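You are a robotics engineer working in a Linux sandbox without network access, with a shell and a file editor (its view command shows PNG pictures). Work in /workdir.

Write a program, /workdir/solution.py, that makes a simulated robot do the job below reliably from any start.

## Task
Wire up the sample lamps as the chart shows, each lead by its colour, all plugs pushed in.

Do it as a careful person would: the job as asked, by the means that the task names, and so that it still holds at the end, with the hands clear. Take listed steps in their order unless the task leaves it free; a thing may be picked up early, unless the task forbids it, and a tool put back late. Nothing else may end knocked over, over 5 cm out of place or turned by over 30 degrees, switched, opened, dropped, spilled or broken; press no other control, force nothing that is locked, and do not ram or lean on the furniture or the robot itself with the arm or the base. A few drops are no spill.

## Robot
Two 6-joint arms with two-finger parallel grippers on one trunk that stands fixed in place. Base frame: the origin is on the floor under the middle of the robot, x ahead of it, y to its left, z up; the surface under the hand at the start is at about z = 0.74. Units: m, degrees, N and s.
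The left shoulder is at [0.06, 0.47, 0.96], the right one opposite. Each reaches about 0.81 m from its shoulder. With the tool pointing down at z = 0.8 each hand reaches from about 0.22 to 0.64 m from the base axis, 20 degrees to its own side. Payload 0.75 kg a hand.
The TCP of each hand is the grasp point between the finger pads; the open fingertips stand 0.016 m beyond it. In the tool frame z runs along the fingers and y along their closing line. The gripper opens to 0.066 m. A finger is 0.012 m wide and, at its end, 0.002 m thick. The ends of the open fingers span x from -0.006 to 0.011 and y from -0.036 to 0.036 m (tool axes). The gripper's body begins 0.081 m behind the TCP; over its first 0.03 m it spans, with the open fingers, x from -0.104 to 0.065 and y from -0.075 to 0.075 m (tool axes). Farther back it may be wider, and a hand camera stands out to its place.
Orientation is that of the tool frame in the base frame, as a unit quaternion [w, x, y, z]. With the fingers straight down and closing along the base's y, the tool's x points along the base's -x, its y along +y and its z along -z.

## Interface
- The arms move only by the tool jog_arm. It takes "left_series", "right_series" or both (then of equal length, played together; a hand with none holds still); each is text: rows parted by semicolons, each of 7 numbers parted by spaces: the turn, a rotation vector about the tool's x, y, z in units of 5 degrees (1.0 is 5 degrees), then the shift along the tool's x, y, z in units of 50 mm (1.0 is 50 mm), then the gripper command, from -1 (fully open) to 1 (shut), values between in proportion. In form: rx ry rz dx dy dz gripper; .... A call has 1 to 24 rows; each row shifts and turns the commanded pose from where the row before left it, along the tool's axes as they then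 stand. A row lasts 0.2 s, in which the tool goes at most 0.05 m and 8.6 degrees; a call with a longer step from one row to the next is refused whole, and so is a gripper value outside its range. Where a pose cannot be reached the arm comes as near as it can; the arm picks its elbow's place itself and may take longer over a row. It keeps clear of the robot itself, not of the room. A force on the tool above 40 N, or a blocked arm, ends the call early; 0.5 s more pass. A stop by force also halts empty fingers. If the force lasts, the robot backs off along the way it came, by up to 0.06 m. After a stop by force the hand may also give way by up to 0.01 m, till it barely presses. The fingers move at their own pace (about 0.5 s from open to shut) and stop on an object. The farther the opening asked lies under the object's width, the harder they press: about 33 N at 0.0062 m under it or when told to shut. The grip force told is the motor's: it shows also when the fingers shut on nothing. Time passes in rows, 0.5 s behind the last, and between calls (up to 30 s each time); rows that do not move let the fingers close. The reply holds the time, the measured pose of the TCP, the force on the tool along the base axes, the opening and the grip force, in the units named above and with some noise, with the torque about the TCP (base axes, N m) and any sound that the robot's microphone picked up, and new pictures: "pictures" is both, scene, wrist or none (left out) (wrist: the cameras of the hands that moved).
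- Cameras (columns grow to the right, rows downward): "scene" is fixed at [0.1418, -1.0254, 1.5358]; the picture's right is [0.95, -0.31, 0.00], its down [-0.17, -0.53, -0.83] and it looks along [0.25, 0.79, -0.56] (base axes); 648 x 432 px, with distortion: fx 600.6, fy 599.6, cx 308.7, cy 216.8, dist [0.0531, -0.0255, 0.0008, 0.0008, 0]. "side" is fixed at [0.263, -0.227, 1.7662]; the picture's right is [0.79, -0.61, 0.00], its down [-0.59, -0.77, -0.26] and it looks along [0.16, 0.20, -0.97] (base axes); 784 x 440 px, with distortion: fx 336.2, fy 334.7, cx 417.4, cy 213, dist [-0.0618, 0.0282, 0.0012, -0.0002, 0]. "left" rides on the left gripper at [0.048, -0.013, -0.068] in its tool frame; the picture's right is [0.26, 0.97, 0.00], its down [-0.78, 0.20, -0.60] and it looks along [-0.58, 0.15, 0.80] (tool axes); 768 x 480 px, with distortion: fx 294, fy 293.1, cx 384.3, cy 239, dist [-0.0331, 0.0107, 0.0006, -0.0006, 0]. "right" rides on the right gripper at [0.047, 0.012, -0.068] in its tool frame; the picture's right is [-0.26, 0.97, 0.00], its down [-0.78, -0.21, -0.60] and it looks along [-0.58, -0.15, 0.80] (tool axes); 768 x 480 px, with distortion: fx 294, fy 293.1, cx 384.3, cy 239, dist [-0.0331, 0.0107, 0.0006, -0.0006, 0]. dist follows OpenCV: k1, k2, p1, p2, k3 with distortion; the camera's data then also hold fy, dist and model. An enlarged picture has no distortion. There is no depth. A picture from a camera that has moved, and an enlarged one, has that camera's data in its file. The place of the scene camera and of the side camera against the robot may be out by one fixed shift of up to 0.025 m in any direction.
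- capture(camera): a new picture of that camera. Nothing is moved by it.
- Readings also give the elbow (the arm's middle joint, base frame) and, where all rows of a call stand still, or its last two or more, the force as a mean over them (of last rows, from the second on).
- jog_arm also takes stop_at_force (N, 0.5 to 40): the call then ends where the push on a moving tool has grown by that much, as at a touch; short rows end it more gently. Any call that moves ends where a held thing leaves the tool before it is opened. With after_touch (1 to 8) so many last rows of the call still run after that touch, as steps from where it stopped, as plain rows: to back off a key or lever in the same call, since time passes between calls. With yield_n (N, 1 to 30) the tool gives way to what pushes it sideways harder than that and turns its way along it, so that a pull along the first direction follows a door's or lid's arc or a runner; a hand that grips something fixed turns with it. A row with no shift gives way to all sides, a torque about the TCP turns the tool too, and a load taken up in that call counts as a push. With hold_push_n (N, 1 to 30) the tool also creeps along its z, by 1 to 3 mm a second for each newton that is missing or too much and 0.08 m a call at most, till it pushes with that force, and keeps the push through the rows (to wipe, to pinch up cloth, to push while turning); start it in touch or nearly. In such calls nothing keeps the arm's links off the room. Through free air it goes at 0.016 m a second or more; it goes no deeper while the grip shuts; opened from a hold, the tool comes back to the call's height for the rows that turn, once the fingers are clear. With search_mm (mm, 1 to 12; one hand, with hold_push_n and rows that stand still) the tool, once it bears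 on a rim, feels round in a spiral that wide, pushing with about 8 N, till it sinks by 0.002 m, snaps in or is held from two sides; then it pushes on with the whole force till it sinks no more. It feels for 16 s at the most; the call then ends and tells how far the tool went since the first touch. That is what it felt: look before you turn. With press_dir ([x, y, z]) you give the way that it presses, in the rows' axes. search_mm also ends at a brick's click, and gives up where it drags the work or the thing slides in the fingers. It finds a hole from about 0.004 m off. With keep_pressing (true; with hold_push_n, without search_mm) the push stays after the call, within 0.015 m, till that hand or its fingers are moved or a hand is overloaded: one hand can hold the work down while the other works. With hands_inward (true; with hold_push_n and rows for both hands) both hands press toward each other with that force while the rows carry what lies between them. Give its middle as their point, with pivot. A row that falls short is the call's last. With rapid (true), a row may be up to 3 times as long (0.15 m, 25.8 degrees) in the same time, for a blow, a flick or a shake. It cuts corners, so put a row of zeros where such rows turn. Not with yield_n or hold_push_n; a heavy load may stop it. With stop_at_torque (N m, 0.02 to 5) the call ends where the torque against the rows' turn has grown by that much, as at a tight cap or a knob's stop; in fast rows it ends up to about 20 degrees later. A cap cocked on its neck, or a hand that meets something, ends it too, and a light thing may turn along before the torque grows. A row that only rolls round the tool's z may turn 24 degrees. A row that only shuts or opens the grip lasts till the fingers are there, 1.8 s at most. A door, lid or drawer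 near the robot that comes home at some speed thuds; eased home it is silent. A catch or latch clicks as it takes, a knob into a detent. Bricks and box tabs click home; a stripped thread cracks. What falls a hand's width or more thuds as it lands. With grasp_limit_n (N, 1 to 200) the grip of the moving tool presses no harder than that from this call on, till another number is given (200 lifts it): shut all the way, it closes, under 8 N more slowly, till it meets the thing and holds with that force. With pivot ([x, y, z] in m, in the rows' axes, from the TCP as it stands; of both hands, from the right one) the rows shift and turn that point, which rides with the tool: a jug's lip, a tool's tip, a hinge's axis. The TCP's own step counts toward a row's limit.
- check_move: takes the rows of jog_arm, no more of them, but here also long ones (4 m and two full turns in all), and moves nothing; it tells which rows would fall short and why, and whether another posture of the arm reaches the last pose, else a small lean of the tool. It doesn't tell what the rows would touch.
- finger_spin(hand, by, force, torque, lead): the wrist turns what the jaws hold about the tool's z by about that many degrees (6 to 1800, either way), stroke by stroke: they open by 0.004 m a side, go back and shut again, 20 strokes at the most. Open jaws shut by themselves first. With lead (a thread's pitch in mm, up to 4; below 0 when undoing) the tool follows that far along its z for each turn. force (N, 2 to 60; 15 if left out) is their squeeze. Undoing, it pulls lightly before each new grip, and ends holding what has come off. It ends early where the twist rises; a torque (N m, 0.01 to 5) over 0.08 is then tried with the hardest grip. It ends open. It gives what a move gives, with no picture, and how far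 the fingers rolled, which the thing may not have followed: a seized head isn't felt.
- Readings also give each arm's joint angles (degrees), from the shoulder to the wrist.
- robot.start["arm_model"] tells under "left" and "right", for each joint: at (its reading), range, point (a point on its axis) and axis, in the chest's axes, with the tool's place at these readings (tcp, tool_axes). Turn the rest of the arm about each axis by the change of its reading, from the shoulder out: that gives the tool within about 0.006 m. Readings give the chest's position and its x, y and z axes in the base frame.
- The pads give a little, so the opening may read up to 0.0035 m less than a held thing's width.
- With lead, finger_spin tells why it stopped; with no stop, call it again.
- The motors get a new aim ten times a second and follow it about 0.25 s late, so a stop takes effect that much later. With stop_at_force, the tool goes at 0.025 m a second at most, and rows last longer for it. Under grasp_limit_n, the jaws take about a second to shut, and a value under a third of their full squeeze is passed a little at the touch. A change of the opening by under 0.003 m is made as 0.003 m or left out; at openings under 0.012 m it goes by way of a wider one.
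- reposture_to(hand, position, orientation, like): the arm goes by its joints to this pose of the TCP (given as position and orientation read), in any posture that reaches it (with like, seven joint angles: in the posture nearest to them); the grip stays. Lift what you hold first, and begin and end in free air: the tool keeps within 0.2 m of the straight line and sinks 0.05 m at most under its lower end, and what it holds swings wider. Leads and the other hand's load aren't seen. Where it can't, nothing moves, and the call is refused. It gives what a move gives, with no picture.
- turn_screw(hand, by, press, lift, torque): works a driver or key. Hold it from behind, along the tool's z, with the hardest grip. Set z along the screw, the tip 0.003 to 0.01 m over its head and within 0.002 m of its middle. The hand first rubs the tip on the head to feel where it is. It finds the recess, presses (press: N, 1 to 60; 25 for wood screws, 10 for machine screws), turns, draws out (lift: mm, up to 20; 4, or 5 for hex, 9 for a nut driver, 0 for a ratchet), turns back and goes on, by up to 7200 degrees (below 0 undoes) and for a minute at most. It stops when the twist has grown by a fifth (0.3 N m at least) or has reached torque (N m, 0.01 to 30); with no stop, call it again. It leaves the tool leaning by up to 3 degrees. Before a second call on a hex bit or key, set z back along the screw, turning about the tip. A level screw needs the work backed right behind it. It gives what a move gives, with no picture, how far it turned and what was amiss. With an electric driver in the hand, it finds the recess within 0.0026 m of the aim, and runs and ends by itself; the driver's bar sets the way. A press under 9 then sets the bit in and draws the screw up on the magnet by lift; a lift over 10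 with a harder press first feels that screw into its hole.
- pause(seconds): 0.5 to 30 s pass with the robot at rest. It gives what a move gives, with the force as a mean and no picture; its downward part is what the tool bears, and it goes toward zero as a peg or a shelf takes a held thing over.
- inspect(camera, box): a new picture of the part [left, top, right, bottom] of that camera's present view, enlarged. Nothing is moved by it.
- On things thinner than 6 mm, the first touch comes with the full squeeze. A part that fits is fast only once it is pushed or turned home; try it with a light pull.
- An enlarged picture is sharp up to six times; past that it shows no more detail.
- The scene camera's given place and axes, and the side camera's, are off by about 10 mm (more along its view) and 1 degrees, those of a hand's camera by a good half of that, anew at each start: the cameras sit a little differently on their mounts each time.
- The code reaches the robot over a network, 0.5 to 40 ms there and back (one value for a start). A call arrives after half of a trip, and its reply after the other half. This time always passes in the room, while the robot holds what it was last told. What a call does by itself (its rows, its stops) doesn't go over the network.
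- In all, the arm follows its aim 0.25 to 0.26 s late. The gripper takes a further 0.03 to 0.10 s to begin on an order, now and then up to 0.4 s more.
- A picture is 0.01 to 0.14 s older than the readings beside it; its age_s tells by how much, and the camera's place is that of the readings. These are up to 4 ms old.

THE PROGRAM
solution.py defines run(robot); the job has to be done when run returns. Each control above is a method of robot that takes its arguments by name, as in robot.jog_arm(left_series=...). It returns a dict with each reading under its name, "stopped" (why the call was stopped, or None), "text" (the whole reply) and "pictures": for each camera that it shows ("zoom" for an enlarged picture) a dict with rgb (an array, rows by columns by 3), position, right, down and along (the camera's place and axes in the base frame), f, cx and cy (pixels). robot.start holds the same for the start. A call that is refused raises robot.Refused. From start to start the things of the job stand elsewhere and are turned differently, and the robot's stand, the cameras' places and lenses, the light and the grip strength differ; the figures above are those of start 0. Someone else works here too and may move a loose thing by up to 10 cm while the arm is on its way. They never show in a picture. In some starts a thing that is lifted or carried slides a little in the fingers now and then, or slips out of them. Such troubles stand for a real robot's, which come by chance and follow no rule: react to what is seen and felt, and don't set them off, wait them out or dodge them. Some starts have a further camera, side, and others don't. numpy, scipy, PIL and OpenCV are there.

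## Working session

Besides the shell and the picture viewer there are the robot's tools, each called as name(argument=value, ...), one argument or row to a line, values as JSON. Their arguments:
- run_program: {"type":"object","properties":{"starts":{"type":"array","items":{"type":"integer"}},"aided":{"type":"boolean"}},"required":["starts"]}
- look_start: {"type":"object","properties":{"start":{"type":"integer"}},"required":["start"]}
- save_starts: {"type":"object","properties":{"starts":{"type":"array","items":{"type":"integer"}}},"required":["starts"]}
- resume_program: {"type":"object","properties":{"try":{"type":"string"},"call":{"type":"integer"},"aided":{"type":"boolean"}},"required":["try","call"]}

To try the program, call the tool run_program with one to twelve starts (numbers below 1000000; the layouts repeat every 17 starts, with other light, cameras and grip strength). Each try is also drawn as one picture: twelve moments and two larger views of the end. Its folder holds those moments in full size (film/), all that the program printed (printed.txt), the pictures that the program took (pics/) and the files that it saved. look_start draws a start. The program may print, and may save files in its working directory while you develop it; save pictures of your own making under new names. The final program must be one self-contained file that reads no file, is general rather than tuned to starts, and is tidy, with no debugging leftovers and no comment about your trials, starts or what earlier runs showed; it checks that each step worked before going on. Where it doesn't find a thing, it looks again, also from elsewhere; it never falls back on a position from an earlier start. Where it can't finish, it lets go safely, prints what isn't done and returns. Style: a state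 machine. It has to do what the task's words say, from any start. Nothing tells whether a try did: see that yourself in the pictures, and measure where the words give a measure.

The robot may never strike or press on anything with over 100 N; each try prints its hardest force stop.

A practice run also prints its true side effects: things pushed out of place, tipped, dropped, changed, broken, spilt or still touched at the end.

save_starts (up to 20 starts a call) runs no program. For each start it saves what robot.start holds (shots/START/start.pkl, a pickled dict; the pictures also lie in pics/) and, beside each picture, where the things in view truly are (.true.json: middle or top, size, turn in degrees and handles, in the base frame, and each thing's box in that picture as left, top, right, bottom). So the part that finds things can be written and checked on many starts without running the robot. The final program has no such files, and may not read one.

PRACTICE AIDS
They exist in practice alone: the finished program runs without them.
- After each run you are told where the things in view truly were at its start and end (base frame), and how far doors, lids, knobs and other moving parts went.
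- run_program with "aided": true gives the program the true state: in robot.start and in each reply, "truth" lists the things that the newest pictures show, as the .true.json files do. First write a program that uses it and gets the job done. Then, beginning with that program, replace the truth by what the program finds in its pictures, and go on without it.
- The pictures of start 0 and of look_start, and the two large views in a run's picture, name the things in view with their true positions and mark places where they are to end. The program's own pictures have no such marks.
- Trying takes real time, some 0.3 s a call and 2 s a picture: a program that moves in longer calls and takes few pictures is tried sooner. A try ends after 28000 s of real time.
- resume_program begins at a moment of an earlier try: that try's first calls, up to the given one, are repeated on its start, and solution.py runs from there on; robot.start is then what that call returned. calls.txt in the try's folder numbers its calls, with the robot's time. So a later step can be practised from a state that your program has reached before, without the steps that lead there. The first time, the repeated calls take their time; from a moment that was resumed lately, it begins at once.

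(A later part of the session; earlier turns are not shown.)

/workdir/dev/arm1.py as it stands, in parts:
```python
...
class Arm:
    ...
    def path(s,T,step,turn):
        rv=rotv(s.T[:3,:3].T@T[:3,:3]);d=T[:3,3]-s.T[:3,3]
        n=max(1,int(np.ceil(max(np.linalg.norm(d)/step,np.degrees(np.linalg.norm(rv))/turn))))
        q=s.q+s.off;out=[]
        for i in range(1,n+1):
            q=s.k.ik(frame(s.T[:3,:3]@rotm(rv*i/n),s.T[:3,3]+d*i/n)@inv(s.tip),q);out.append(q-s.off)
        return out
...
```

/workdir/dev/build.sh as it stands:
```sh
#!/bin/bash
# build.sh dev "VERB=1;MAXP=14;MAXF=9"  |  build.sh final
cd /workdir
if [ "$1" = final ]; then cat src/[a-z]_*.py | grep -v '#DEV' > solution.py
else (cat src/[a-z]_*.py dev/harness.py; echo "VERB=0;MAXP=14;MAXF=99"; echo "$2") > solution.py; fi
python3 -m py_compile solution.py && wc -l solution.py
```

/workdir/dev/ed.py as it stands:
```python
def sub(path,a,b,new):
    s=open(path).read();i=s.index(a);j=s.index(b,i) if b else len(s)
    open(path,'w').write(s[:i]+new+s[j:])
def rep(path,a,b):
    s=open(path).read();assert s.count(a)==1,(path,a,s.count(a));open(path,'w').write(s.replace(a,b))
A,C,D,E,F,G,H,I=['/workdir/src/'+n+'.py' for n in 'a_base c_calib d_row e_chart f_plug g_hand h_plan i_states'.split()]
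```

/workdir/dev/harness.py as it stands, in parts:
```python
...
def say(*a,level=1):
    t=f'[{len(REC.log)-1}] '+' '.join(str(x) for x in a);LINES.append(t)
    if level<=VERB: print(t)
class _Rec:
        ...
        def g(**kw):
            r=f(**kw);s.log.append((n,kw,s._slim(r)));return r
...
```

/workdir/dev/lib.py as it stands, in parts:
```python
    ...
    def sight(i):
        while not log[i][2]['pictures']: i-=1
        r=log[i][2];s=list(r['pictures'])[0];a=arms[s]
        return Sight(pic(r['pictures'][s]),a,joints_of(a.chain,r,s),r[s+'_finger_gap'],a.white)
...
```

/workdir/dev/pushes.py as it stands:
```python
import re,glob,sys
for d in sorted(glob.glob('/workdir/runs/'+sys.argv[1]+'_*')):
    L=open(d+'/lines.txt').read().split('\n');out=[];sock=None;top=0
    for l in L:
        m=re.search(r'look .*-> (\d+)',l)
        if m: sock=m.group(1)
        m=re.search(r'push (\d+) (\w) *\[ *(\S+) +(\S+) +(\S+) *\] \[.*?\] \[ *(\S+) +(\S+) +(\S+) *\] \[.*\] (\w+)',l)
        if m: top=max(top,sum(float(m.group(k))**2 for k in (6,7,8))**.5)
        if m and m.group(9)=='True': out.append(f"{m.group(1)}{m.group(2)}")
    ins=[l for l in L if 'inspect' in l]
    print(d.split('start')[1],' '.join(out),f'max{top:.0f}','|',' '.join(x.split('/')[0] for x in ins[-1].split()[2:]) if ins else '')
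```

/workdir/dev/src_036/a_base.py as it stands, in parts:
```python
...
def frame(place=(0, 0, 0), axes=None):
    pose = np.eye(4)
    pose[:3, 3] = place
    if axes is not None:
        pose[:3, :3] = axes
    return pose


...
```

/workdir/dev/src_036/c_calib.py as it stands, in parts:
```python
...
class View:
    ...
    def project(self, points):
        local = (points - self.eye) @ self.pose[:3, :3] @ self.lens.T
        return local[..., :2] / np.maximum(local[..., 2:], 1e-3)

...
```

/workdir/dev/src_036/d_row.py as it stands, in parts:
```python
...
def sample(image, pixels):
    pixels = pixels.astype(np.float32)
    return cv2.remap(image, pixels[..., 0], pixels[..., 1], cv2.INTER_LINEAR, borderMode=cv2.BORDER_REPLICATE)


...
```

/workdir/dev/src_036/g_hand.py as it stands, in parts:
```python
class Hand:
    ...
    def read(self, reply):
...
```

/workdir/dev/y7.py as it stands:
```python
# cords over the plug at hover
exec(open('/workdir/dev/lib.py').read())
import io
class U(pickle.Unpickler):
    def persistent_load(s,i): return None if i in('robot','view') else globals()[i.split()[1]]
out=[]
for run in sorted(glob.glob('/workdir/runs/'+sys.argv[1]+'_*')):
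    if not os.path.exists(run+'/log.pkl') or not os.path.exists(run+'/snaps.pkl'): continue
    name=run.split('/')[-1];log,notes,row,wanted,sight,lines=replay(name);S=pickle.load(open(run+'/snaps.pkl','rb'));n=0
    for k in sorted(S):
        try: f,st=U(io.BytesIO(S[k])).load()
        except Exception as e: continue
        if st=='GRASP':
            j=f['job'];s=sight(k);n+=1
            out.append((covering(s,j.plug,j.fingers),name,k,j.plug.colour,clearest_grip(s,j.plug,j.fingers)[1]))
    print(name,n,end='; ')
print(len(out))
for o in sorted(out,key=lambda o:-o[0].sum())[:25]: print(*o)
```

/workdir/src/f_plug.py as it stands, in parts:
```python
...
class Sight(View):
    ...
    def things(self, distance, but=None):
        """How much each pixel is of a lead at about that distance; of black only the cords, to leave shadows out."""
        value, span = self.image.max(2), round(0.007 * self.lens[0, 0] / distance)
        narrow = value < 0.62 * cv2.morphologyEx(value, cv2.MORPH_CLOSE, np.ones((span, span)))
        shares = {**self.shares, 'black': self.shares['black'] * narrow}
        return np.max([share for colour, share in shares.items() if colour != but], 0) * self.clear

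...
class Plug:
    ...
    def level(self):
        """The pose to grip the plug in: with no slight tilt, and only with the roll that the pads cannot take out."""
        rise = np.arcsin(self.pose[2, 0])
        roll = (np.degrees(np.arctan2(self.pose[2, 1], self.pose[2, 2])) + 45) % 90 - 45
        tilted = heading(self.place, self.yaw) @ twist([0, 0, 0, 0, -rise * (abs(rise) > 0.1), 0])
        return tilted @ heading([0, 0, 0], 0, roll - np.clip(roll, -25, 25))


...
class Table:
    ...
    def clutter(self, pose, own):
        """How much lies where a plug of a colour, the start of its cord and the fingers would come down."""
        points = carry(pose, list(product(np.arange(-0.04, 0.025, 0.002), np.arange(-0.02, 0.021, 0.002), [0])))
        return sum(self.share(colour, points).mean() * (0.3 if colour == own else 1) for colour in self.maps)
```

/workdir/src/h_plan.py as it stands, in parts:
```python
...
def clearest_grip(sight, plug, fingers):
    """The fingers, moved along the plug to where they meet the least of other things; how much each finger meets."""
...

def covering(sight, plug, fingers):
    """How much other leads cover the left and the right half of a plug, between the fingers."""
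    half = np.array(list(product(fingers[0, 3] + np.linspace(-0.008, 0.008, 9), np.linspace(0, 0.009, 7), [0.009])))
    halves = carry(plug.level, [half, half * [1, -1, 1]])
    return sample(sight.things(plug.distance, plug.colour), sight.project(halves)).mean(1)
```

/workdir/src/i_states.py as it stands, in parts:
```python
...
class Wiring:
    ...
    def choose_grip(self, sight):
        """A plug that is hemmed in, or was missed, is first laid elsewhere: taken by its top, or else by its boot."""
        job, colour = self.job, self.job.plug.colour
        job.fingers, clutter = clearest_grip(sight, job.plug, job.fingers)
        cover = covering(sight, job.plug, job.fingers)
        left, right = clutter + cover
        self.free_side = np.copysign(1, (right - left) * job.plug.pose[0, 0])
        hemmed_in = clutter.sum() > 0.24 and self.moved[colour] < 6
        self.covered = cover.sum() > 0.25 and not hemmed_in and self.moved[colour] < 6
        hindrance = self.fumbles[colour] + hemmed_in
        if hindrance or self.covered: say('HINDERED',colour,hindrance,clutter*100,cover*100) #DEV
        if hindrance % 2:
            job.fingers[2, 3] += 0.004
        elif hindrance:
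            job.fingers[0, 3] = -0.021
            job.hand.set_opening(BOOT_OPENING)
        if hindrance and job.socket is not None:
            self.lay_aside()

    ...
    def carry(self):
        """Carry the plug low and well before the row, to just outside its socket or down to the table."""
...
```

```bash
cd /workdir && python3 - <<'E'
exec(open('dev/ed.py').read())
sub(H,"def covering(",None,'''def foreign(sight, plug, patch, length, width):
    """How much of a flat patch about a pose shows leads other than the plug's."""
    points = carry(patch, list(product(np.linspace(-length, length, 16) / 2, np.linspace(-width, width, 16) / 2, [0])))
    return sample(sight.things(plug.distance, plug.colour), sight.project(points)[None]).mean()
''')
sub(I,"        job, colour = self.job, self.job.plug.colour\n        job.fingers, clutter","        if hindrance % 2:",'''        job, plug, patient = self.job, self.job.plug, self.moved[self.job.plug.colour] < 6
        job.fingers, clutter = clearest_grip(sight, plug, job.fingers)
        cover = foreign(sight, plug, plug.level @ frame([job.fingers[0, 3], 0, 0.009]), 0.016, 0.018)
        left, right = (foreign(sight, plug, frame(plug.place + [0, y, 0.005]), 0.032, 0.036) for y in (0.018, -0.018))
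        self.covered = patient and cover > 0.125 and clutter.min() < 0.12
        self.free_side = np.copysign(1, right - left)
        hindrance = self.fumbles[plug.colour] + (patient and clutter.sum() > 0.24 and not self.covered)
        if hindrance or self.covered: say('HINDERED',plug.colour,hindrance,np.int32(np.r_[clutter,cover,left,right]*100)) #DEV
''')
s=open('dev/y7.py').read().replace("covering(s,j.plug,j.fingers)","np.array([foreign(s,j.plug,j.plug.level@frame([j.fingers[0,3],0,0.009]),.016,.018),*(foreign(s,j.plug,frame(j.plug.place+[0,y,.005]),.032,.036) for y in (.018,-.018))])").replace("-o[0].sum()","-o[0][0]").replace("[:25]","[:14]")
open('dev/y7.py','w').write(s)
E
python3 dev/y7.py 036; bash dev/build.sh dev "VERB=0;MAXP=99;MAXF=20"
```

```text
036_start188 23; 036_start190 18; 036_start191 25; 036_start192 20; 036_start193 19; 036_start194 17; 036_start196 26; 036_start197 17; 036_start199 19; 184
[0.3  0.13 0.02] 036_start194 363 red [0.04 0.09]
[0.22 0.1  0.05] 036_start197 375 red [0. 0.]
[0.2  0.11 0.07] 036_start191 473 red [0.41 0.  ]
[0.18 0.03 0.1 ] 036_start191 358 red [0.   0.03]
[0.15 0.03 0.13] 036_start188 407 yellow [0.   0.04]
[0.14 0.09 0.02] 036_start191 346 red [0.07 0.  ]
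[0.1  0.01 0.01] 036_start197 144 yellow [0.13 0.  ]
[0.08 0.03 0.14] 036_start188 416 yellow [0.   0.12]
[0.08 0.02 0.02] 036_start197 399 yellow [0.06 0.  ]
[0.06 0.14 0.  ] 036_start196 447 blue [0.08 0.  ]
[0.04 0.01 0.  ] 036_start194 141 yellow [0. 0.]
[0.04 0.03 0.01] 036_start197 425 yellow [0. 0.]
[0.04 0.01 0.  ] 036_start191 510 red [0.07 0.  ]
[0.04 0.   0.  ] 036_start190 437 yellow [0.11 0.  ]
1568 solution.py
```

run_program(
  starts=[198,200,201,202,203,204,206,208,211,214],
)

```text
start 198: the program ran to its end; ended at 795 s after 415 calls; force stops 0; side effects: none; picture: runs/041_start198/film.png
truly, at the start (base frame, m): red lead middle [0.345, 0.097, 0.742]; red plug middle [0.452, 0.124, 0.747], turned -90.0 degrees; red plug middle [0.452, 0.072, 0.747], turned -90.0 degrees; orange lead middle [0.259, 0.254, 0.745]; orange plug middle [0.332, 0.339, 0.747], turned -55.0 degrees; orange plug middle [0.359, 0.294, 0.747], turned -58.0 degrees; blue lead middle [0.296, -0.139, 0.743]; blue plug middle [0.385, -0.073, 0.747], turned -68.0 degrees; blue plug middle [0.404, -0.121, 0.747], turned -67.0 degrees; green lead middle [0.296, -0.177, 0.744]; green plug middle [0.404, -0.182, 0.747], turned -106.0 degrees; green plug middle [0.393, -0.23, 0.747], turned -110.0 degrees; yellow lead middle [0.359, -0.369, 0.742]; yellow plug middle [0.464, -0.338, 0.747], turned -88.0 degrees; yellow plug middle [0.466, -0.39, 0.747], turned -88.0 degrees; purple lead middle [0.299, 0.017, 0.742]
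truly, at the end (base frame, m): red lead middle [0.397, 0.135, 0.753]; red plug middle [0.495, 0.22, 0.769], turned -89.0 degrees; red plug middle [0.495, 0.048, 0.769], turned -91.0 degrees; orange lead middle [0.391, 0.29, 0.753]; orange plug middle [0.495, 0.325, 0.77], turned -90.0 degrees; orange plug middle [0.495, 0.26, 0.769], turned -90.0 degrees; blue lead middle [0.394, -0.141, 0.753]; blue plug middle [0.495, -0.072, 0.769], turned -89.0 degrees; blue plug middle [0.495, -0.214, 0.769], turned -90.0 degrees; green lead middle [0.39, -0.286, 0.753]; green plug middle [0.495, -0.254, 0.769], turned -90.0 degrees; green plug middle [0.495, -0.319, 0.769], turned -90.0 degrees; yellow lead middle [0.391, -0.089, 0.755]; yellow plug middle [0.495, -0.032, 0.769], turned -90.0 degrees; yellow plug middle [0.496, -0.144, 0.77], turned -90.0 degrees; purple lead middle [0.391, 0.062, 0.754]
All leads are plugged in as the chart shows.
calls 416 time 794.7 cpu 51

start 200: the program ran to its end; ended at 950 s after 479 calls; force stops 0; side effects: none; picture: runs/041_start200/film.png
truly, at the start (base frame, m): red lead middle [0.404, -0.05, 0.743]; red plug middle [0.483, 0.028, 0.747], turned -58.0 degrees; red plug middle [0.507, -0.016, 0.747], turned -62.0 degrees; orange lead middle [0.361, 0.23, 0.742]; orange plug middle [0.457, 0.284, 0.747], turned -74.0 degrees; orange plug middle [0.471, 0.234, 0.747], turned -74.0 degrees; blue lead middle [0.373, -0.221, 0.742]; blue plug middle [0.476, -0.179, 0.747], turned -82.0 degrees; blue plug middle [0.482, -0.231, 0.747], turned -81.0 degrees; green lead middle [0.301, -0.266, 0.744]; green plug middle [0.407, -0.301, 0.747], turned -118.0 degrees; green plug middle [0.391, -0.315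, 0.747], turned -105.0 degrees; yellow lead middle [0.308, -0.354, 0.742]; yellow plug middle [0.41, -0.396, 0.747], turned -126.0 degrees; yellow plug middle [0.379, -0.438, 0.747], turned -126.0 degrees; purple lead middle [0.36, -0.137, 0.742]
truly, at the end (base frame, m): red lead middle [0.446, 0.034, 0.755]; red plug middle [0.546, 0.12, 0.77], turned -90.0 degrees; red plug middle [0.545, -0.052, 0.769], turned -90.0 degrees; orange lead middle [0.44, 0.189, 0.754]; orange plug middle [0.546, 0.225, 0.769], turned -90.0 degrees; orange plug middle [0.545, 0.16, 0.769], turned -90.0 degrees; blue lead middle [0.444, -0.241, 0.753]; blue plug middle [0.545, -0.172, 0.769], turned -89.0 degrees; blue plug middle [0.545, -0.314, 0.769], turned -90.0 degrees; green lead middle [0.45, -0.368, 0.755]; green plug middle [0.546, -0.419, 0.77], turned -91.0 degrees; green plug middle [0.546, -0.354, 0.77], turned -90.0 degrees; yellow lead middle [0.441, -0.188, 0.753]; yellow plug middle [0.545, -0.132, 0.769], turned -90.0 degrees; yellow plug middle [0.545, -0.244, 0.769], turned -90.0 degrees; purple lead middle [0.441, -0.035, 0.754]
All leads are plugged in as the chart shows.
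calls 480 time 949.9 cpu 76

start 201: the program ran to its end; ended at 1613 s after 847 calls; force stops 0; side effects: none; picture: runs/041_start201/film.png
truly, at the start (base frame, m): red lead middle [0.363, 0.059, 0.742]; red plug middle [0.469, 0.09, 0.747], turned -88.0 degrees; red plug middle [0.471, 0.038, 0.747], turned -88.0 degrees; orange lead middle [0.325, 0.275, 0.742]; orange plug middle [0.433, 0.296, 0.747], turned -92.0 degrees; orange plug middle [0.43, 0.244, 0.747], turned -93.0 degrees; blue lead middle [0.277, -0.173, 0.742]; blue plug middle [0.376, -0.121, 0.747], turned -75.0 degrees; blue plug middle [0.385, -0.17, 0.747], turned -73.0 degrees; green lead middle [0.309, -0.211, 0.745]; green plug middle [0.415, -0.228, 0.747], turned -111.0 degrees; green plug middle [0.402, -0.271, 0.747], turned -114.0 degrees; yellow lead middle [0.319, -0.332, 0.742]; yellow plug middle [0.425, -0.36, 0.747], turned -118.0 degrees; yellow plug middle [0.401, -0.406, 0.747], turned -118.0 degrees; purple lead middle [0.32, -0.044, 0.742]
truly, at the end (base frame, m): red lead middle [0.397, 0.084, 0.752]; red plug middle [0.495, 0.17, 0.769], turned -89.0 degrees; red plug middle [0.495, -0.002, 0.769], turned -91.0 degrees; orange lead middle [0.39, 0.24, 0.754]; orange plug middle [0.495, 0.275, 0.77], turned -90.0 degrees; orange plug middle [0.495, 0.21, 0.77], turned -89.0 degrees; blue lead middle [0.395, -0.198, 0.752]; blue plug middle [0.495, -0.123, 0.77], turned -87.0 degrees; blue plug middle [0.495, -0.264, 0.769], turned -90.0 degrees; green lead middle [0.39, -0.337, 0.754]; green plug middle [0.495, -0.304, 0.769], turned -90.0 degrees; green plug middle [0.496, -0.369, 0.77], turned -90.0 degrees; yellow lead middle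 [0.392, -0.14, 0.754]; yellow plug middle [0.496, -0.082, 0.77], turned -90.0 degrees; yellow plug middle [0.496, -0.194, 0.77], turned -90.0 degrees; purple lead middle [0.391, 0.009, 0.753]
All leads are plugged in as the chart shows.
calls 848 time 1612.6 cpu 114

start 202: the program ran to its end; ended at 1274 s after 676 calls; force stops 0; side effects: none; picture: runs/041_start202/film.png
truly, at the start (base frame, m): red lead middle [0.274, 0.097, 0.742]; red plug middle [0.362, 0.163, 0.747], turned -67.0 degrees; red plug middle [0.383, 0.115, 0.747], turned -67.0 degrees; orange lead middle [0.361, 0.368, 0.742]; orange plug middle [0.467, 0.396, 0.747], turned -89.0 degrees; orange plug middle [0.468, 0.344, 0.747], turned -89.0 degrees; blue lead middle [0.285, -0.024, 0.742]; blue plug middle [0.394, -0.01, 0.747], turned -96.0 degrees; blue plug middle [0.388, -0.062, 0.747], turned -96.0 degrees; green lead middle [0.353, -0.127, 0.742]; green plug middle [0.461, -0.103, 0.747], turned -91.0 degrees; green plug middle [0.459, -0.156, 0.747], turned -92.0 degrees; yellow lead middle [0.33, -0.197, 0.744]; yellow plug middle [0.435, -0.229, 0.747], turned -121.0 degrees; yellow plug middle [0.409, -0.274, 0.747], turned -123.0 degrees; purple lead middle [0.357, 0.101, 0.744]
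truly, at the end (base frame, m): red lead middle [0.397, 0.182, 0.754]; red plug middle [0.496, 0.27, 0.77], turned -90.0 degrees; red plug middle [0.495, 0.098, 0.769], turned -91.0 degrees; orange lead middle [0.39, 0.347, 0.754]; orange plug middle [0.496, 0.375, 0.769], turned -90.0 degrees; orange plug middle [0.496, 0.31, 0.77], turned -90.0 degrees; blue lead middle [0.394, -0.095, 0.753]; blue plug middle [0.495, -0.022, 0.769], turned -89.0 degrees; blue plug middle [0.495, -0.164, 0.77], turned -90.0 degrees; green lead middle [0.39, -0.231, 0.754]; green plug middle [0.495, -0.204, 0.769], turned -90.0 degrees; green plug middle [0.496, -0.269, 0.77], turned -90.0 degrees; yellow lead middle [0.392, -0.042, 0.754]; yellow plug middle [0.496, 0.018, 0.77], turned -90.0 degrees; yellow plug middle [0.496, -0.094, 0.77], turned -90.0 degrees; purple lead middle [0.395, 0.109, 0.755]
All leads are plugged in as the chart shows.
calls 677 time 1273.9 cpu 77

start 203: the program ran to its end; ended at 905 s after 482 calls; force stops 0; side effects: none; picture: runs/041_start203/film.png
truly, at the start (base frame, m): red lead middle [0.368, 0.019, 0.742]; red plug middle [0.478, 0.015, 0.747], turned -106.0 degrees; red plug middle [0.464, -0.035, 0.747], turned -106.0 degrees; orange lead middle [0.416, 0.327, 0.742]; orange plug middle [0.521, 0.294, 0.747], turned -121.0 degrees; orange plug middle [0.494, 0.25, 0.747], turned -121.0 degrees; blue lead middle [0.377, -0.219, 0.742]; blue plug middle [0.485, -0.197, 0.747], turned -92.0 degrees; blue plug middle [0.483, -0.249, 0.747], turned -93.0 degrees; green lead middle [0.396, -0.351, 0.742]; green plug middle [0.492, -0.297, 0.747], turned -74.0 degrees; green plug middle [0.506, -0.347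, 0.747], turned -76.0 degrees; yellow lead middle [0.327, -0.4, 0.744]; yellow plug middle [0.435, -0.406, 0.748], turned -103.0 degrees; yellow plug middle [0.427, -0.442, 0.747], turned -102.0 degrees; purple lead middle [0.399, -0.105, 0.742]
truly, at the end (base frame, m): red lead middle [0.446, 0.036, 0.754]; red plug middle [0.545, 0.12, 0.769], turned -89.0 degrees; red plug middle [0.545, -0.052, 0.769], turned -90.0 degrees; orange lead middle [0.44, 0.188, 0.753]; orange plug middle [0.546, 0.225, 0.769], turned -90.0 degrees; orange plug middle [0.545, 0.16, 0.77], turned -90.0 degrees; blue lead middle [0.444, -0.242, 0.754]; blue plug middle [0.546, -0.172, 0.77], turned -89.0 degrees; blue plug middle [0.545, -0.314, 0.769], turned -90.0 degrees; green lead middle [0.44, -0.386, 0.755]; green plug middle [0.545, -0.354, 0.77], turned -90.0 degrees; green plug middle [0.546, -0.419, 0.77], turned -91.0 degrees; yellow lead middle [0.442, -0.189, 0.754]; yellow plug middle [0.546, -0.132, 0.77], turned -90.0 degrees; yellow plug middle [0.546, -0.244, 0.77], turned -90.0 degrees; purple lead middle [0.441, -0.035, 0.753]
All leads are plugged in as the chart shows.
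calls 483 time 904.7 cpu 47

start 204: the program ran to its end; ended at 993 s after 515 calls; force stops 0; side effects: none; picture: runs/041_start204/film.png
truly, at the start (base frame, m): red lead middle [0.329, 0.059, 0.742]; red plug middle [0.402, 0.14, 0.747], turned -56.0 degrees; red plug middle [0.432, 0.098, 0.747], turned -55.0 degrees; orange lead middle [0.326, 0.353, 0.742]; orange plug middle [0.429, 0.391, 0.747], turned -83.0 degrees; orange plug middle [0.435, 0.34, 0.747], turned -83.0 degrees; blue lead middle [0.294, -0.078, 0.742]; blue plug middle [0.403, -0.062, 0.747], turned -96.0 degrees; blue plug middle [0.397, -0.114, 0.747], turned -96.0 degrees; green lead middle [0.319, -0.197, 0.742]; green plug middle [0.422, -0.158, 0.747], turned -83.0 degrees; green plug middle [0.428, -0.21, 0.747], turned -83.0 degrees; yellow lead middle [0.355, -0.379, 0.742]; yellow plug middle [0.45, -0.323, 0.747], turned -73.0 degrees; yellow plug middle [0.465, -0.373, 0.747], turned -73.0 degrees; purple lead middle [0.31, 0.011, 0.744]
truly, at the end (base frame, m): red lead middle [0.397, 0.134, 0.753]; red plug middle [0.495, 0.22, 0.769], turned -89.0 degrees; orange lead middle [0.39, 0.289, 0.753]; orange plug middle [0.496, 0.325, 0.769], turned -90.0 degrees; orange plug middle [0.495, 0.26, 0.769], turned -90.0 degrees; blue lead middle [0.394, -0.142, 0.754]; blue plug middle [0.496, -0.072, 0.77], turned -90.0 degrees; blue plug middle [0.496, -0.214, 0.77], turned -90.0 degrees; green lead middle [0.39, -0.287, 0.754]; green plug middle [0.495, -0.254, 0.769], turned -90.0 degrees; green plug middle [0.496, -0.319, 0.77], turned -90.0 degrees; yellow lead middle [0.392, -0.09, 0.755]; yellow plug middle [0.496, -0.032, 0.77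], turned -90.0 degrees; yellow plug middle [0.495, -0.144, 0.771], turned -90.0 degrees; purple lead middle [0.391, 0.063, 0.754]; purple plug middle [0.496, 0.115, 0.769], turned -90.0 degrees
All leads are plugged in as the chart shows.
calls 516 time 993.2 cpu 51

start 206: the program ran to its end; ended at 837 s after 437 calls; force stops 0; side effects: none; picture: runs/041_start206/film.png
truly, at the start (base frame, m): red lead middle [0.317, 0.015, 0.744]; red plug middle [0.427, 0.029, 0.747], turned -94.0 degrees; red plug middle [0.419, -0.023, 0.747], turned -101.0 degrees; orange lead middle [0.36, 0.271, 0.742]; orange plug middle [0.47, 0.276, 0.747], turned -101.0 degrees; orange plug middle [0.46, 0.225, 0.747], turned -101.0 degrees; blue lead middle [0.325, -0.146, 0.742]; blue plug middle [0.434, -0.176, 0.747], turned -116.0 degrees; blue plug middle [0.403, -0.218, 0.747], turned -116.0 degrees; green lead middle [0.318, -0.296, 0.742]; green plug middle [0.423, -0.263, 0.747], turned -86.0 degrees; green plug middle [0.426, -0.315, 0.747], turned -86.0 degrees; yellow lead middle [0.353, -0.372, 0.742]; yellow plug middle [0.463, -0.382, 0.747], turned -109.0 degrees; yellow plug middle [0.446, -0.431, 0.747], turned -109.0 degrees; purple lead middle [0.325, -0.099, 0.744]
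truly, at the end (base frame, m): red lead middle [0.397, 0.033, 0.755]; red plug middle [0.496, 0.12, 0.77], turned -90.0 degrees; red plug middle [0.495, -0.052, 0.769], turned -90.0 degrees; orange lead middle [0.39, 0.187, 0.752]; orange plug middle [0.495, 0.225, 0.769], turned -90.0 degrees; orange plug middle [0.495, 0.16, 0.769], turned -90.0 degrees; blue lead middle [0.394, -0.241, 0.754]; blue plug middle [0.496, -0.172, 0.77], turned -90.0 degrees; blue plug middle [0.496, -0.314, 0.77], turned -90.0 degrees; green lead middle [0.39, -0.386, 0.753]; green plug middle [0.495, -0.354, 0.769], turned -90.0 degrees; green plug middle [0.495, -0.419, 0.769], turned -91.0 degrees; yellow lead middle [0.391, -0.188, 0.755]; yellow plug middle [0.495, -0.132, 0.769], turned -90.0 degrees; yellow plug middle [0.495, -0.244, 0.77], turned -90.0 degrees; purple lead middle [0.392, -0.041, 0.755]
All leads are plugged in as the chart shows.
calls 438 time 837.4 cpu 41

start 208: the program ran to its end; ended at 944 s after 487 calls; force stops 0; side effects: none; picture: runs/041_start208/film.png
truly, at the start (base frame, m): red lead middle [0.262, 0.077, 0.744]; red plug middle [0.355, 0.115, 0.747], turned -90.0 degrees; red plug middle [0.377, 0.072, 0.747], turned -80.0 degrees; orange lead middle [0.276, 0.327, 0.742]; orange plug middle [0.385, 0.343, 0.747], turned -95.0 degrees; orange plug middle [0.38, 0.292, 0.747], turned -95.0 degrees; blue lead middle [0.325, -0.141, 0.743]; blue plug middle [0.42, -0.088, 0.747], turned -74.0 degrees; blue plug middle [0.436, -0.136, 0.747], turned -78.0 degrees; green lead middle [0.271, -0.223, 0.744]; green plug middle [0.38, -0.203, 0.747], turned -91.0 degrees; green plug middle [0.377, -0.253, 0.748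], turned -95.0 degrees; yellow lead middle [0.322, -0.281, 0.742]; yellow plug middle [0.431, -0.296, 0.747], turned -112.0 degrees; yellow plug middle [0.411, -0.345, 0.747], turned -112.0 degrees; purple lead middle [0.346, 0.022, 0.742]
truly, at the end (base frame, m): red lead middle [0.398, 0.146, 0.759]; red plug middle [0.495, 0.22, 0.771], turned -90.0 degrees; red plug middle [0.495, 0.048, 0.769], turned -90.0 degrees; orange lead middle [0.391, 0.287, 0.752]; orange plug middle [0.496, 0.325, 0.769], turned -90.0 degrees; orange plug middle [0.496, 0.26, 0.77], turned -90.0 degrees; blue lead middle [0.394, -0.141, 0.753]; blue plug middle [0.496, -0.072, 0.77], turned -90.0 degrees; blue plug middle [0.495, -0.214, 0.769], turned -90.0 degrees; green lead middle [0.39, -0.286, 0.754]; green plug middle [0.496, -0.254, 0.77], turned -90.0 degrees; green plug middle [0.496, -0.319, 0.77], turned -90.0 degrees; yellow lead middle [0.391, -0.089, 0.755]; yellow plug middle [0.495, -0.032, 0.769], turned -90.0 degrees; yellow plug middle [0.495, -0.144, 0.771], turned -90.0 degrees; purple plug middle [0.495, 0.115, 0.77], turned -90.0 degrees
All leads are plugged in as the chart shows.
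calls 488 time 943.6 cpu 63

start 211: the program ran to its end; ended at 1253 s after 659 calls; force stops 0; side effects: none; picture: runs/041_start211/film.png
truly, at the start (base frame, m): red lead middle [0.312, 0.104, 0.742]; red plug middle [0.415, 0.067, 0.747], turned -123.0 degrees; red plug middle [0.387, 0.023, 0.747], turned -123.0 degrees; orange lead middle [0.322, 0.278, 0.742]; orange plug middle [0.425, 0.317, 0.747], turned -83.0 degrees; orange plug middle [0.431, 0.265, 0.747], turned -83.0 degrees; blue lead middle [0.313, -0.099, 0.742]; blue plug middle [0.413, -0.145, 0.747], turned -129.0 degrees; blue plug middle [0.38, -0.185, 0.747], turned -129.0 degrees; green lead middle [0.35, -0.237, 0.742]; green plug middle [0.46, -0.236, 0.747], turned -103.0 degrees; green plug middle [0.449, -0.286, 0.747], turned -103.0 degrees; yellow lead middle [0.285, -0.384, 0.742]; yellow plug middle [0.391, -0.355, 0.747], turned -88.0 degrees; yellow plug middle [0.393, -0.407, 0.747], turned -88.0 degrees; purple lead middle [0.354, 0.015, 0.743]
truly, at the end (base frame, m): red lead middle [0.412, 0.084, 0.756]; red plug middle [0.496, -0.002, 0.77], turned -91.0 degrees; red plug middle [0.496, 0.169, 0.77], turned -89.0 degrees; orange lead middle [0.39, 0.244, 0.753]; orange plug middle [0.495, 0.275, 0.769], turned -90.0 degrees; orange plug middle [0.495, 0.21, 0.769], turned -90.0 degrees; blue lead middle [0.394, -0.192, 0.754]; blue plug middle [0.495, -0.122, 0.769], turned -89.0 degrees; blue plug middle [0.496, -0.264, 0.77], turned -90.0 degrees; green lead middle [0.39, -0.337, 0.755]; green plug middle [0.496, -0.304, 0.77], turned -90.0 degrees; green plug middle [0.496, -0.369, 0.77], turned -90.0 degrees; yellow lead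 middle [0.391, -0.145, 0.756]; yellow plug middle [0.495, -0.083, 0.77], turned -87.0 degrees; yellow plug middle [0.495, -0.194, 0.771], turned -90.0 degrees; purple lead middle [0.46, 0.082, 0.768]
All leads are plugged in as the chart shows.
calls 660 time 1253.0 cpu 83

start 214: the program ran to its end; ended at 951 s after 499 calls; force stops 0; side effects: none; picture: runs/041_start214/film.png
truly, at the start (base frame, m): red lead middle [0.286, 0.168, 0.743]; red plug middle [0.397, 0.175, 0.747], turned -100.0 degrees; red plug middle [0.386, 0.124, 0.747], turned -96.0 degrees; orange lead middle [0.329, 0.401, 0.742]; orange plug middle [0.435, 0.372, 0.747], turned -119.0 degrees; orange plug middle [0.41, 0.326, 0.747], turned -119.0 degrees; blue lead middle [0.318, -0.1, 0.742]; blue plug middle [0.405, -0.034, 0.747], turned -67.0 degrees; blue plug middle [0.426, -0.081, 0.747], turned -67.0 degrees; green lead middle [0.263, -0.167, 0.744]; green plug middle [0.369, -0.145, 0.747], turned -87.0 degrees; green plug middle [0.371, -0.177, 0.747], turned -84.0 degrees; yellow lead middle [0.322, -0.252, 0.742]; yellow plug middle [0.432, -0.248, 0.747], turned -101.0 degrees; yellow plug middle [0.422, -0.299, 0.747], turned -101.0 degrees; purple lead middle [0.366, 0.092, 0.743]
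truly, at the end (base frame, m): red lead middle [0.398, 0.178, 0.755]; red plug middle [0.496, 0.27, 0.77], turned -89.0 degrees; red plug middle [0.496, 0.098, 0.769], turned -90.0 degrees; orange lead middle [0.39, 0.348, 0.753]; orange plug middle [0.495, 0.375, 0.769], turned -90.0 degrees; orange plug middle [0.496, 0.31, 0.769], turned -90.0 degrees; blue lead middle [0.394, -0.094, 0.753]; blue plug middle [0.495, -0.022, 0.769], turned -89.0 degrees; blue plug middle [0.496, -0.164, 0.77], turned -90.0 degrees; green lead middle [0.39, -0.235, 0.754]; green plug middle [0.496, -0.204, 0.77], turned -90.0 degrees; green plug middle [0.495, -0.269, 0.769], turned -91.0 degrees; yellow lead middle [0.392, -0.039, 0.755]; yellow plug middle [0.495, 0.018, 0.769], turned -89.0 degrees; yellow plug middle [0.496, -0.094, 0.77], turned -90.0 degrees; purple lead middle [0.414, 0.095, 0.758]
All leads are plugged in as the chart shows.
calls 500 time 950.7 cpu 62
```

```bash
cd /workdir; cat dev/sum.sh; bash dev/sum.sh 041 | cut -c1-900; python3 dev/pushes.py 041 | cut -c1-200
```

```text
#!/bin/bash
for d in /workdir/runs/$1*; do echo "== $(basename $d) $(grep -E ' look .*->' $d/lines.txt | awk '{c=substr($5,1,2); if ($0 ~ /-> None/) c="(" c ")"; printf "%s ", c}')"; grep -E 'TROUBLE|NO SNAP|HEARD|REPLAN|MISSING|HINDERED|BUG' $d/lines.txt | sed 's/stopped in row \([0-9]*\) ([a-z]* hand): the force on the tool passed its limit at/r\1/; s/(the readings.*//; s/TROUBLE //; s/NotSeen//; s/  */ /g; s/\[ /[/g' | cut -c1-65 | paste -sd' ' | cut -c1-700; done
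== 041_start198 or or bl bl re re pu pu (ye) (ye) gr gr bl bl ye ye 

== 041_start200 (or) (or) bl bl or or re (re) re pu pu (ye) (ye) gr gr gr bl bl ye ye 
[320] HINDERED green 1 [8 72 2 0 0]
== 041_start201 or or (ye) (ye) gr gr bl bl bl bl bl bl bl bl bl ye ye (pu) (pu) (pu) (re) (re) bl bl (bl) re re pu pu pu pu pu pu bl bl bl bl bl bl bl bl 
[189] NO SNAP 9 18 8.4 [224] HINDERED blue 1 [9 0 0 2 0] [250] HINDERED blue 1 [22 0 2 3 5] [262] HINDERED blue 2 [19 0 1 3 0] [289] HINDERED blue 1 [19 0 1 3 0] [403] HINDERED purple 1 [0 0 0 0 0] [459] HINDERED black 1 [0 0 0 0 0] [476] HINDERED black 2 [1 0 0 11 0] [571] HINDERED purple 1 [0 0 0 0 0] [609] HINDERED purple 2 [2 44 8 0 14] [693] HINDERED black 1 [1 0 0 17 0] [724] HINDERED black 1 [0 0 0 0 0] [767] HINDERED black 0 [0 11 38 11 10] [792] NO SNAP 4 18 8.9 [805] NO SNAP 4 18 8.0
== 041_start202 (or) (or) bl bl or or (ye) (ye) gr gr bl bl bl bl bl bl bl bl bl bl pu pu re re re re re re re ye ye ye ye ye 
[275] HINDERED blue 1 [0 0 0 0 0] [302] HINDERED blue 1 [7 0 1 0 12] [328] HINDERED blue 1 [0 0 0 0 0] [379] HINDERED blue 1 [0 0 0 0 0] [491] HINDERED red 1 [0 42 5 0 15] [517] HINDERED red 1 [0 0 0 0 4] [543] HINDERED red 1 [0 0 0 14 0] [594] HINDERED yellow 1 [5 1 0 1 10] [609] HINDERED yellow 0 [0 0 13 4 1]
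== 041_start203 or or bl bl re re pu pu (ye) (ye) gr gr gr gr bl bl ye ye ye ye 
[287] HINDERED green 1 [0 0 0 0 0] [436] HINDERED yellow 1 [6 0 0 12 0]
== 041_start204 or or bl bl bl bl bl re re pu pu (ye) (ye) gr gr bl bl bl bl ye ye ye ye 
[111] HINDERED black 1 [0 0 0 0 0] [149] HINDERED black 1 [32 0 5 14 0] [391] HINDERED blue 1 [9 0 2 1 0] [443] HINDERED yellow 1 [0 0 0 12 0]
== 041_start206 or or bl bl re re pu pu pu (ye) (ye) gr gr bl bl ye ye 
[193] HINDERED purple 1 [13 11 0 2 3]
== 041_start208 or or bl bl (ye) (ye) gr gr bl bl ye ye ye (re) (re) (re) pu pu re re re 
[292] HINDERED yellow 0 [0 0 36 14 7] [329] HINDERED red 1 [41 0 5 8 0] [341] HINDERED red 1 [0 0 0 6 0] [416] HINDERED red 0 [0 0 14 16 6]
== 041_start211 or or bl bl bl bl bl bl bl (ye) (ye) gr gr gr gr gr gr gr bl bl ye ye pu pu pu pu pu pu re re re re re re 
[133] HINDERED black 1 [0 0 0 0 0] [160] HINDERED black 1 [0 0 0 0 0] [172] HINDERED black 2 [0 0 0 0 0] [276] HINDERED green 1 [0 0 0 0 0] [302] HINDERED green 1 [13 0 2 1 0] [314] HINDERED green 2 [18 0 1 2 3] [486] HINDERED purple 1 [8 0 1 1 0] [499] HINDERED purple 3 [24 0 2 3 8] [513] HINDERED purple 3 [14 0 3 1 0] [551] HINDERED red 0 [6 0 25 11 0] [562] HINDERED red 0 [24 10 20 13 0] [574] HINDERED red 1 [1 82 5 14 3] [576] GRASP Stopped('the fingers rest on something') [588] HINDERED red 2 [62 0 11 19 0]
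== 041_start214 or or bl bl (ye) (ye) gr gr bl bl pu pu re ye ye re re re re re re re re 
[322] REPLAN [386] HINDERED red 0 [34 0 26 11 3] [388] GRASP Stopped('the fingers rest on something') [395] HINDERED red 1 [35 0 24 13 4] [406] HINDERED red 1 [5 0 22 12 1] [417] REPLAN [421] HINDERED red 1 [0 0 0 0 4] [459] HINDERED red 0 [11 0 20 13 0]
198 22E 22E 14F 22E 22E 22E 22E 18E 18F 22E 18E 18F 22E 14F max33 | -0.3 -0.9 -0.9 -0.5 0.3 -0.6 -0.5 -0.2 -1.0 -0.4 -0.0 -0.1 -0.2 -0.1
200 18E 25E 18E 18E 25E 22E 28E 22E 22E 18E 18E 22E 18E 18E max29 | -0.1 -0.9 -1.5 -0.5 -0.8 -1.2 -0.8 -0.6 -0.8 -0.0 -1.0 0.2 0.8 0.3
201 18F 18F 22E 22E 18E 18F 22E 18E 22E 18E 22E 18E 22E 18E max32 | 0.5 -0.4 -0.3 -0.2 0.6 0.3 -0.2 -0.1 0.0 0.1 -0.0 0.3 -0.4 -0.2
202 22E 18F 22E 22E 22E 14F 22E 22E 18E 18E 18E 22E 22E 22E max34 | 0.5 -0.1 0.3 0.9 0.3 0.6 -0.1 0.2 0.4 -0.2 0.5 0.1 0.2 0.6
203 22E 18E 22E 25E 22E 18E 22E 22E 18E 22E 22E 14F 18E 22E max31 | 0.7 -0.3 -0.3 -0.6 -1.7 0.2 -0.5 -1.2 -0.9 -0.3 0.0 0.0 0.7 -0.4
204 22E 14F 18E 14F 18E 22E 18E 18E 22E 18F 18E 22E 25E 22E max34 | -0.3 -0.8 -0.7 -0.2 -0.7 -0.7 -0.7 -0.2 -0.0 0.3 0.3 0.3 -0.3 0.2
206 18E 18F 18E 18F 22E 22E 14F 25E 18F 18F 18E 18F 18E 18F max35 | 0.5 -0.4 -0.4 0.2 -0.0 0.9 -0.4 0.2 -0.5 -0.2 -0.3 0.1 -0.1 -0.4
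208 14F 22E 18E 18F 18F 14F 18E 22E 22E 18E 18E 18E 28E 18E max39 | -0.2 -0.3 -0.1 -0.1 0.6 -0.6 -1.0 -1.0 -1.5 -0.2 0.3 -0.3 0.5 0.7
211 18F 18F 18E 22E 14F 14F 18E 18F 22E 22E 14E 18E 22E 22E max35 | 0.0 -0.5 -0.8 0.1 0.2 0.4 -0.5 -0.7 -0.4 -0.3 0.3 0.7 0.4 0.7
214 18F 22E 18E 22E 22E 14F 22E 18E 18E 18E 18E 18E 22E 14E max29 | -0.6 -0.9 -0.7 0.2 -0.5 0.1 -0.7 -0.6 -0.2 -0.1 0.2 0.1 0.1 -0.2
```

```bash
cd /workdir && sed -i "s/'TROUBLE|NO SNAP/'PINCH|TROUBLE|NO SNAP/" dev/sum.sh; for r in 041_start198 041_start201 041_start202 041_start203 041_start204 041_start211 036_start196 036_start188; do echo $r; grep -E ' look .*->|  grip|PINCH|the plug alone' runs/$r/lines.txt | awk '/ look /{h=substr($4,1,1)} /grip/{printf "%s%d ",h,$3*10000+.5} /PINCH|alone/{printf "! "}'; echo; done
```

```text
041_start198
l129 l129 l129 l129 l129 l129 l129 l129 r129 r129 r129 r129 r129 r129 r129 r129 
041_start201
l127 l127 r127 r127 r127 r127 r127 r129 ! r127 r129 ! r129 ! r61 r129 ! r127 r127 r127 r127 r127 r129 ! r127 l127 l127 l129 ! l129 ! l65 l127 l127 l129 ! r127 r129 ! r66 r127 l127 l129 ! l127 l129 ! l129 l129 l129 l127 
041_start202
l128 l130 l130 l130 l128 l130 r128 r130 r128 r128 r130 ! r128 r130 ! r128 r130 ! r128 r128 r130 ! r128 r128 l128 l128 l128 l128 l130 ! l128 l130 ! l128 l128 r130 ! r128 r128 r128 
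041_start203
l128 l128 l128 l128 l128 r128 r128 r128 r128 r128 r130 ! r128 r128 r128 r128 r128 r128 r130 ! r128 r128 
041_start204
l128 l128 l130 ! l130 l130 l130 l128 l130 l128 l128 l128 r128 r128 r128 r128 r128 r130 ! r128 r128 r130 ! r128 r128 r128 
041_start211
l127 l127 l127 l130 ! l127 l130 ! l130 ! l60 l130 r127 r127 r127 r130 ! r127 r130 ! r130 ! r65 r127 r127 r127 r127 r127 l127 r130 ! r130 ! r130 ! r127 r127 l65 l130 l127 
036_start196
l127 l127 l129 ! l129 l129 l127 l127 l127 l127 l127 l127 l127 l127 l129 ! l127 r127 r127 r129 ! r129 r127 r127 r127 r129 ! r129 ! r65 r127 
036_start188
r128 r128 l128 l128 l128 l130 ! l128 l128 l128 l128 l128 l128 l128 l128 r128 r128 r128 r130 ! r64 r132 ! r130 r130 
```

```bash
cd /workdir && python3 - <<'E'
import glob,re,numpy as np,os
L=[]
for run in sorted(glob.glob('runs/03[1356]_*')+glob.glob('runs/04[01]_*')):
    if not os.path.exists(run+'/lines.txt'): continue
    lines=open(run+'/lines.txt').read().split('\n');G=[];hov=None
    for l in lines:
        m=re.match(r'\[(\d+)\]\s+hover',l)
        if m: hov=m[1]
        m=re.match(r'\[(\d+)\]\s+grip ([\d.]+) (\[.*?\])',l)
        if m: G.append((float(m[2]),hov,m[3]))
    w=[g[0] for g in G if g[0]>0.0105]
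    if not w: continue
    base=min(np.median(w),np.percentile(w,30))
    print(run[5:],round(base*1e4),' '.join(f"{h}:+{round((g-base)*1e4)}" for g,h,_ in G if g>base+0.0001),'' if os.path.exists(run+'/log.pkl') else 'NOLOG')
E
```

```text
031_start153 130  NOLOG
031_start155 128  
031_start159 129  
031_start161 127 53:+2 82:+2 107:+2 201:+2 364:+2 414:+7 NOLOG
031_start166 128 269:+3 NOLOG
031_start168 128 75:+2 101:+2 123:+4 244:+2 444:+2 472:+2 NOLOG
033_start170 128 222:+10 NOLOG
033_start172 128  NOLOG
033_start176 129  NOLOG
033_start178 128 87:+2 109:+2 133:+2 331:+2 379:+2 NOLOG
033_start183 129  NOLOG
033_start185 129  NOLOG
035_start176 129  
036_start188 128 149:+2 416:+2 447:+4 459:+2 473:+2 
036_start190 127 119:+3 144:+3 191:+3 363:+3 
036_start191 127 74:+3 246:+3 346:+3 386:+3 460:+3 
036_start192 129  
036_start193 128  
036_start194 129  
036_start196 127 84:+2 96:+2 110:+2 301:+2 373:+2 385:+2 470:+2 482:+2 
036_start197 127 74:+2 122:+2 
036_start199 127 333:+2 
040_start194 129 374:+7 
041_start198 129  
041_start200 128  
041_start201 127 212:+2 238:+2 250:+2 277:+2 391:+2 447:+2 459:+2 554:+2 591:+2 681:+2 712:+2 724:+2 738:+2 778:+2 
041_start202 128 70:+2 84:+2 109:+2 161:+2 204:+2 263:+2 289:+2 316:+2 367:+2 505:+2 531:+2 582:+2 
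041_start203 128 275:+2 423:+2 
041_start204 128 99:+2 111:+2 125:+2 149:+2 187:+2 379:+2 430:+2 
041_start206 128  
041_start208 129 329:+4 
041_start211 127 121:+3 148:+3 160:+3 188:+3 264:+3 290:+3 302:+3 474:+3 486:+3 499:+3 604:+3 
041_start214 129  
```

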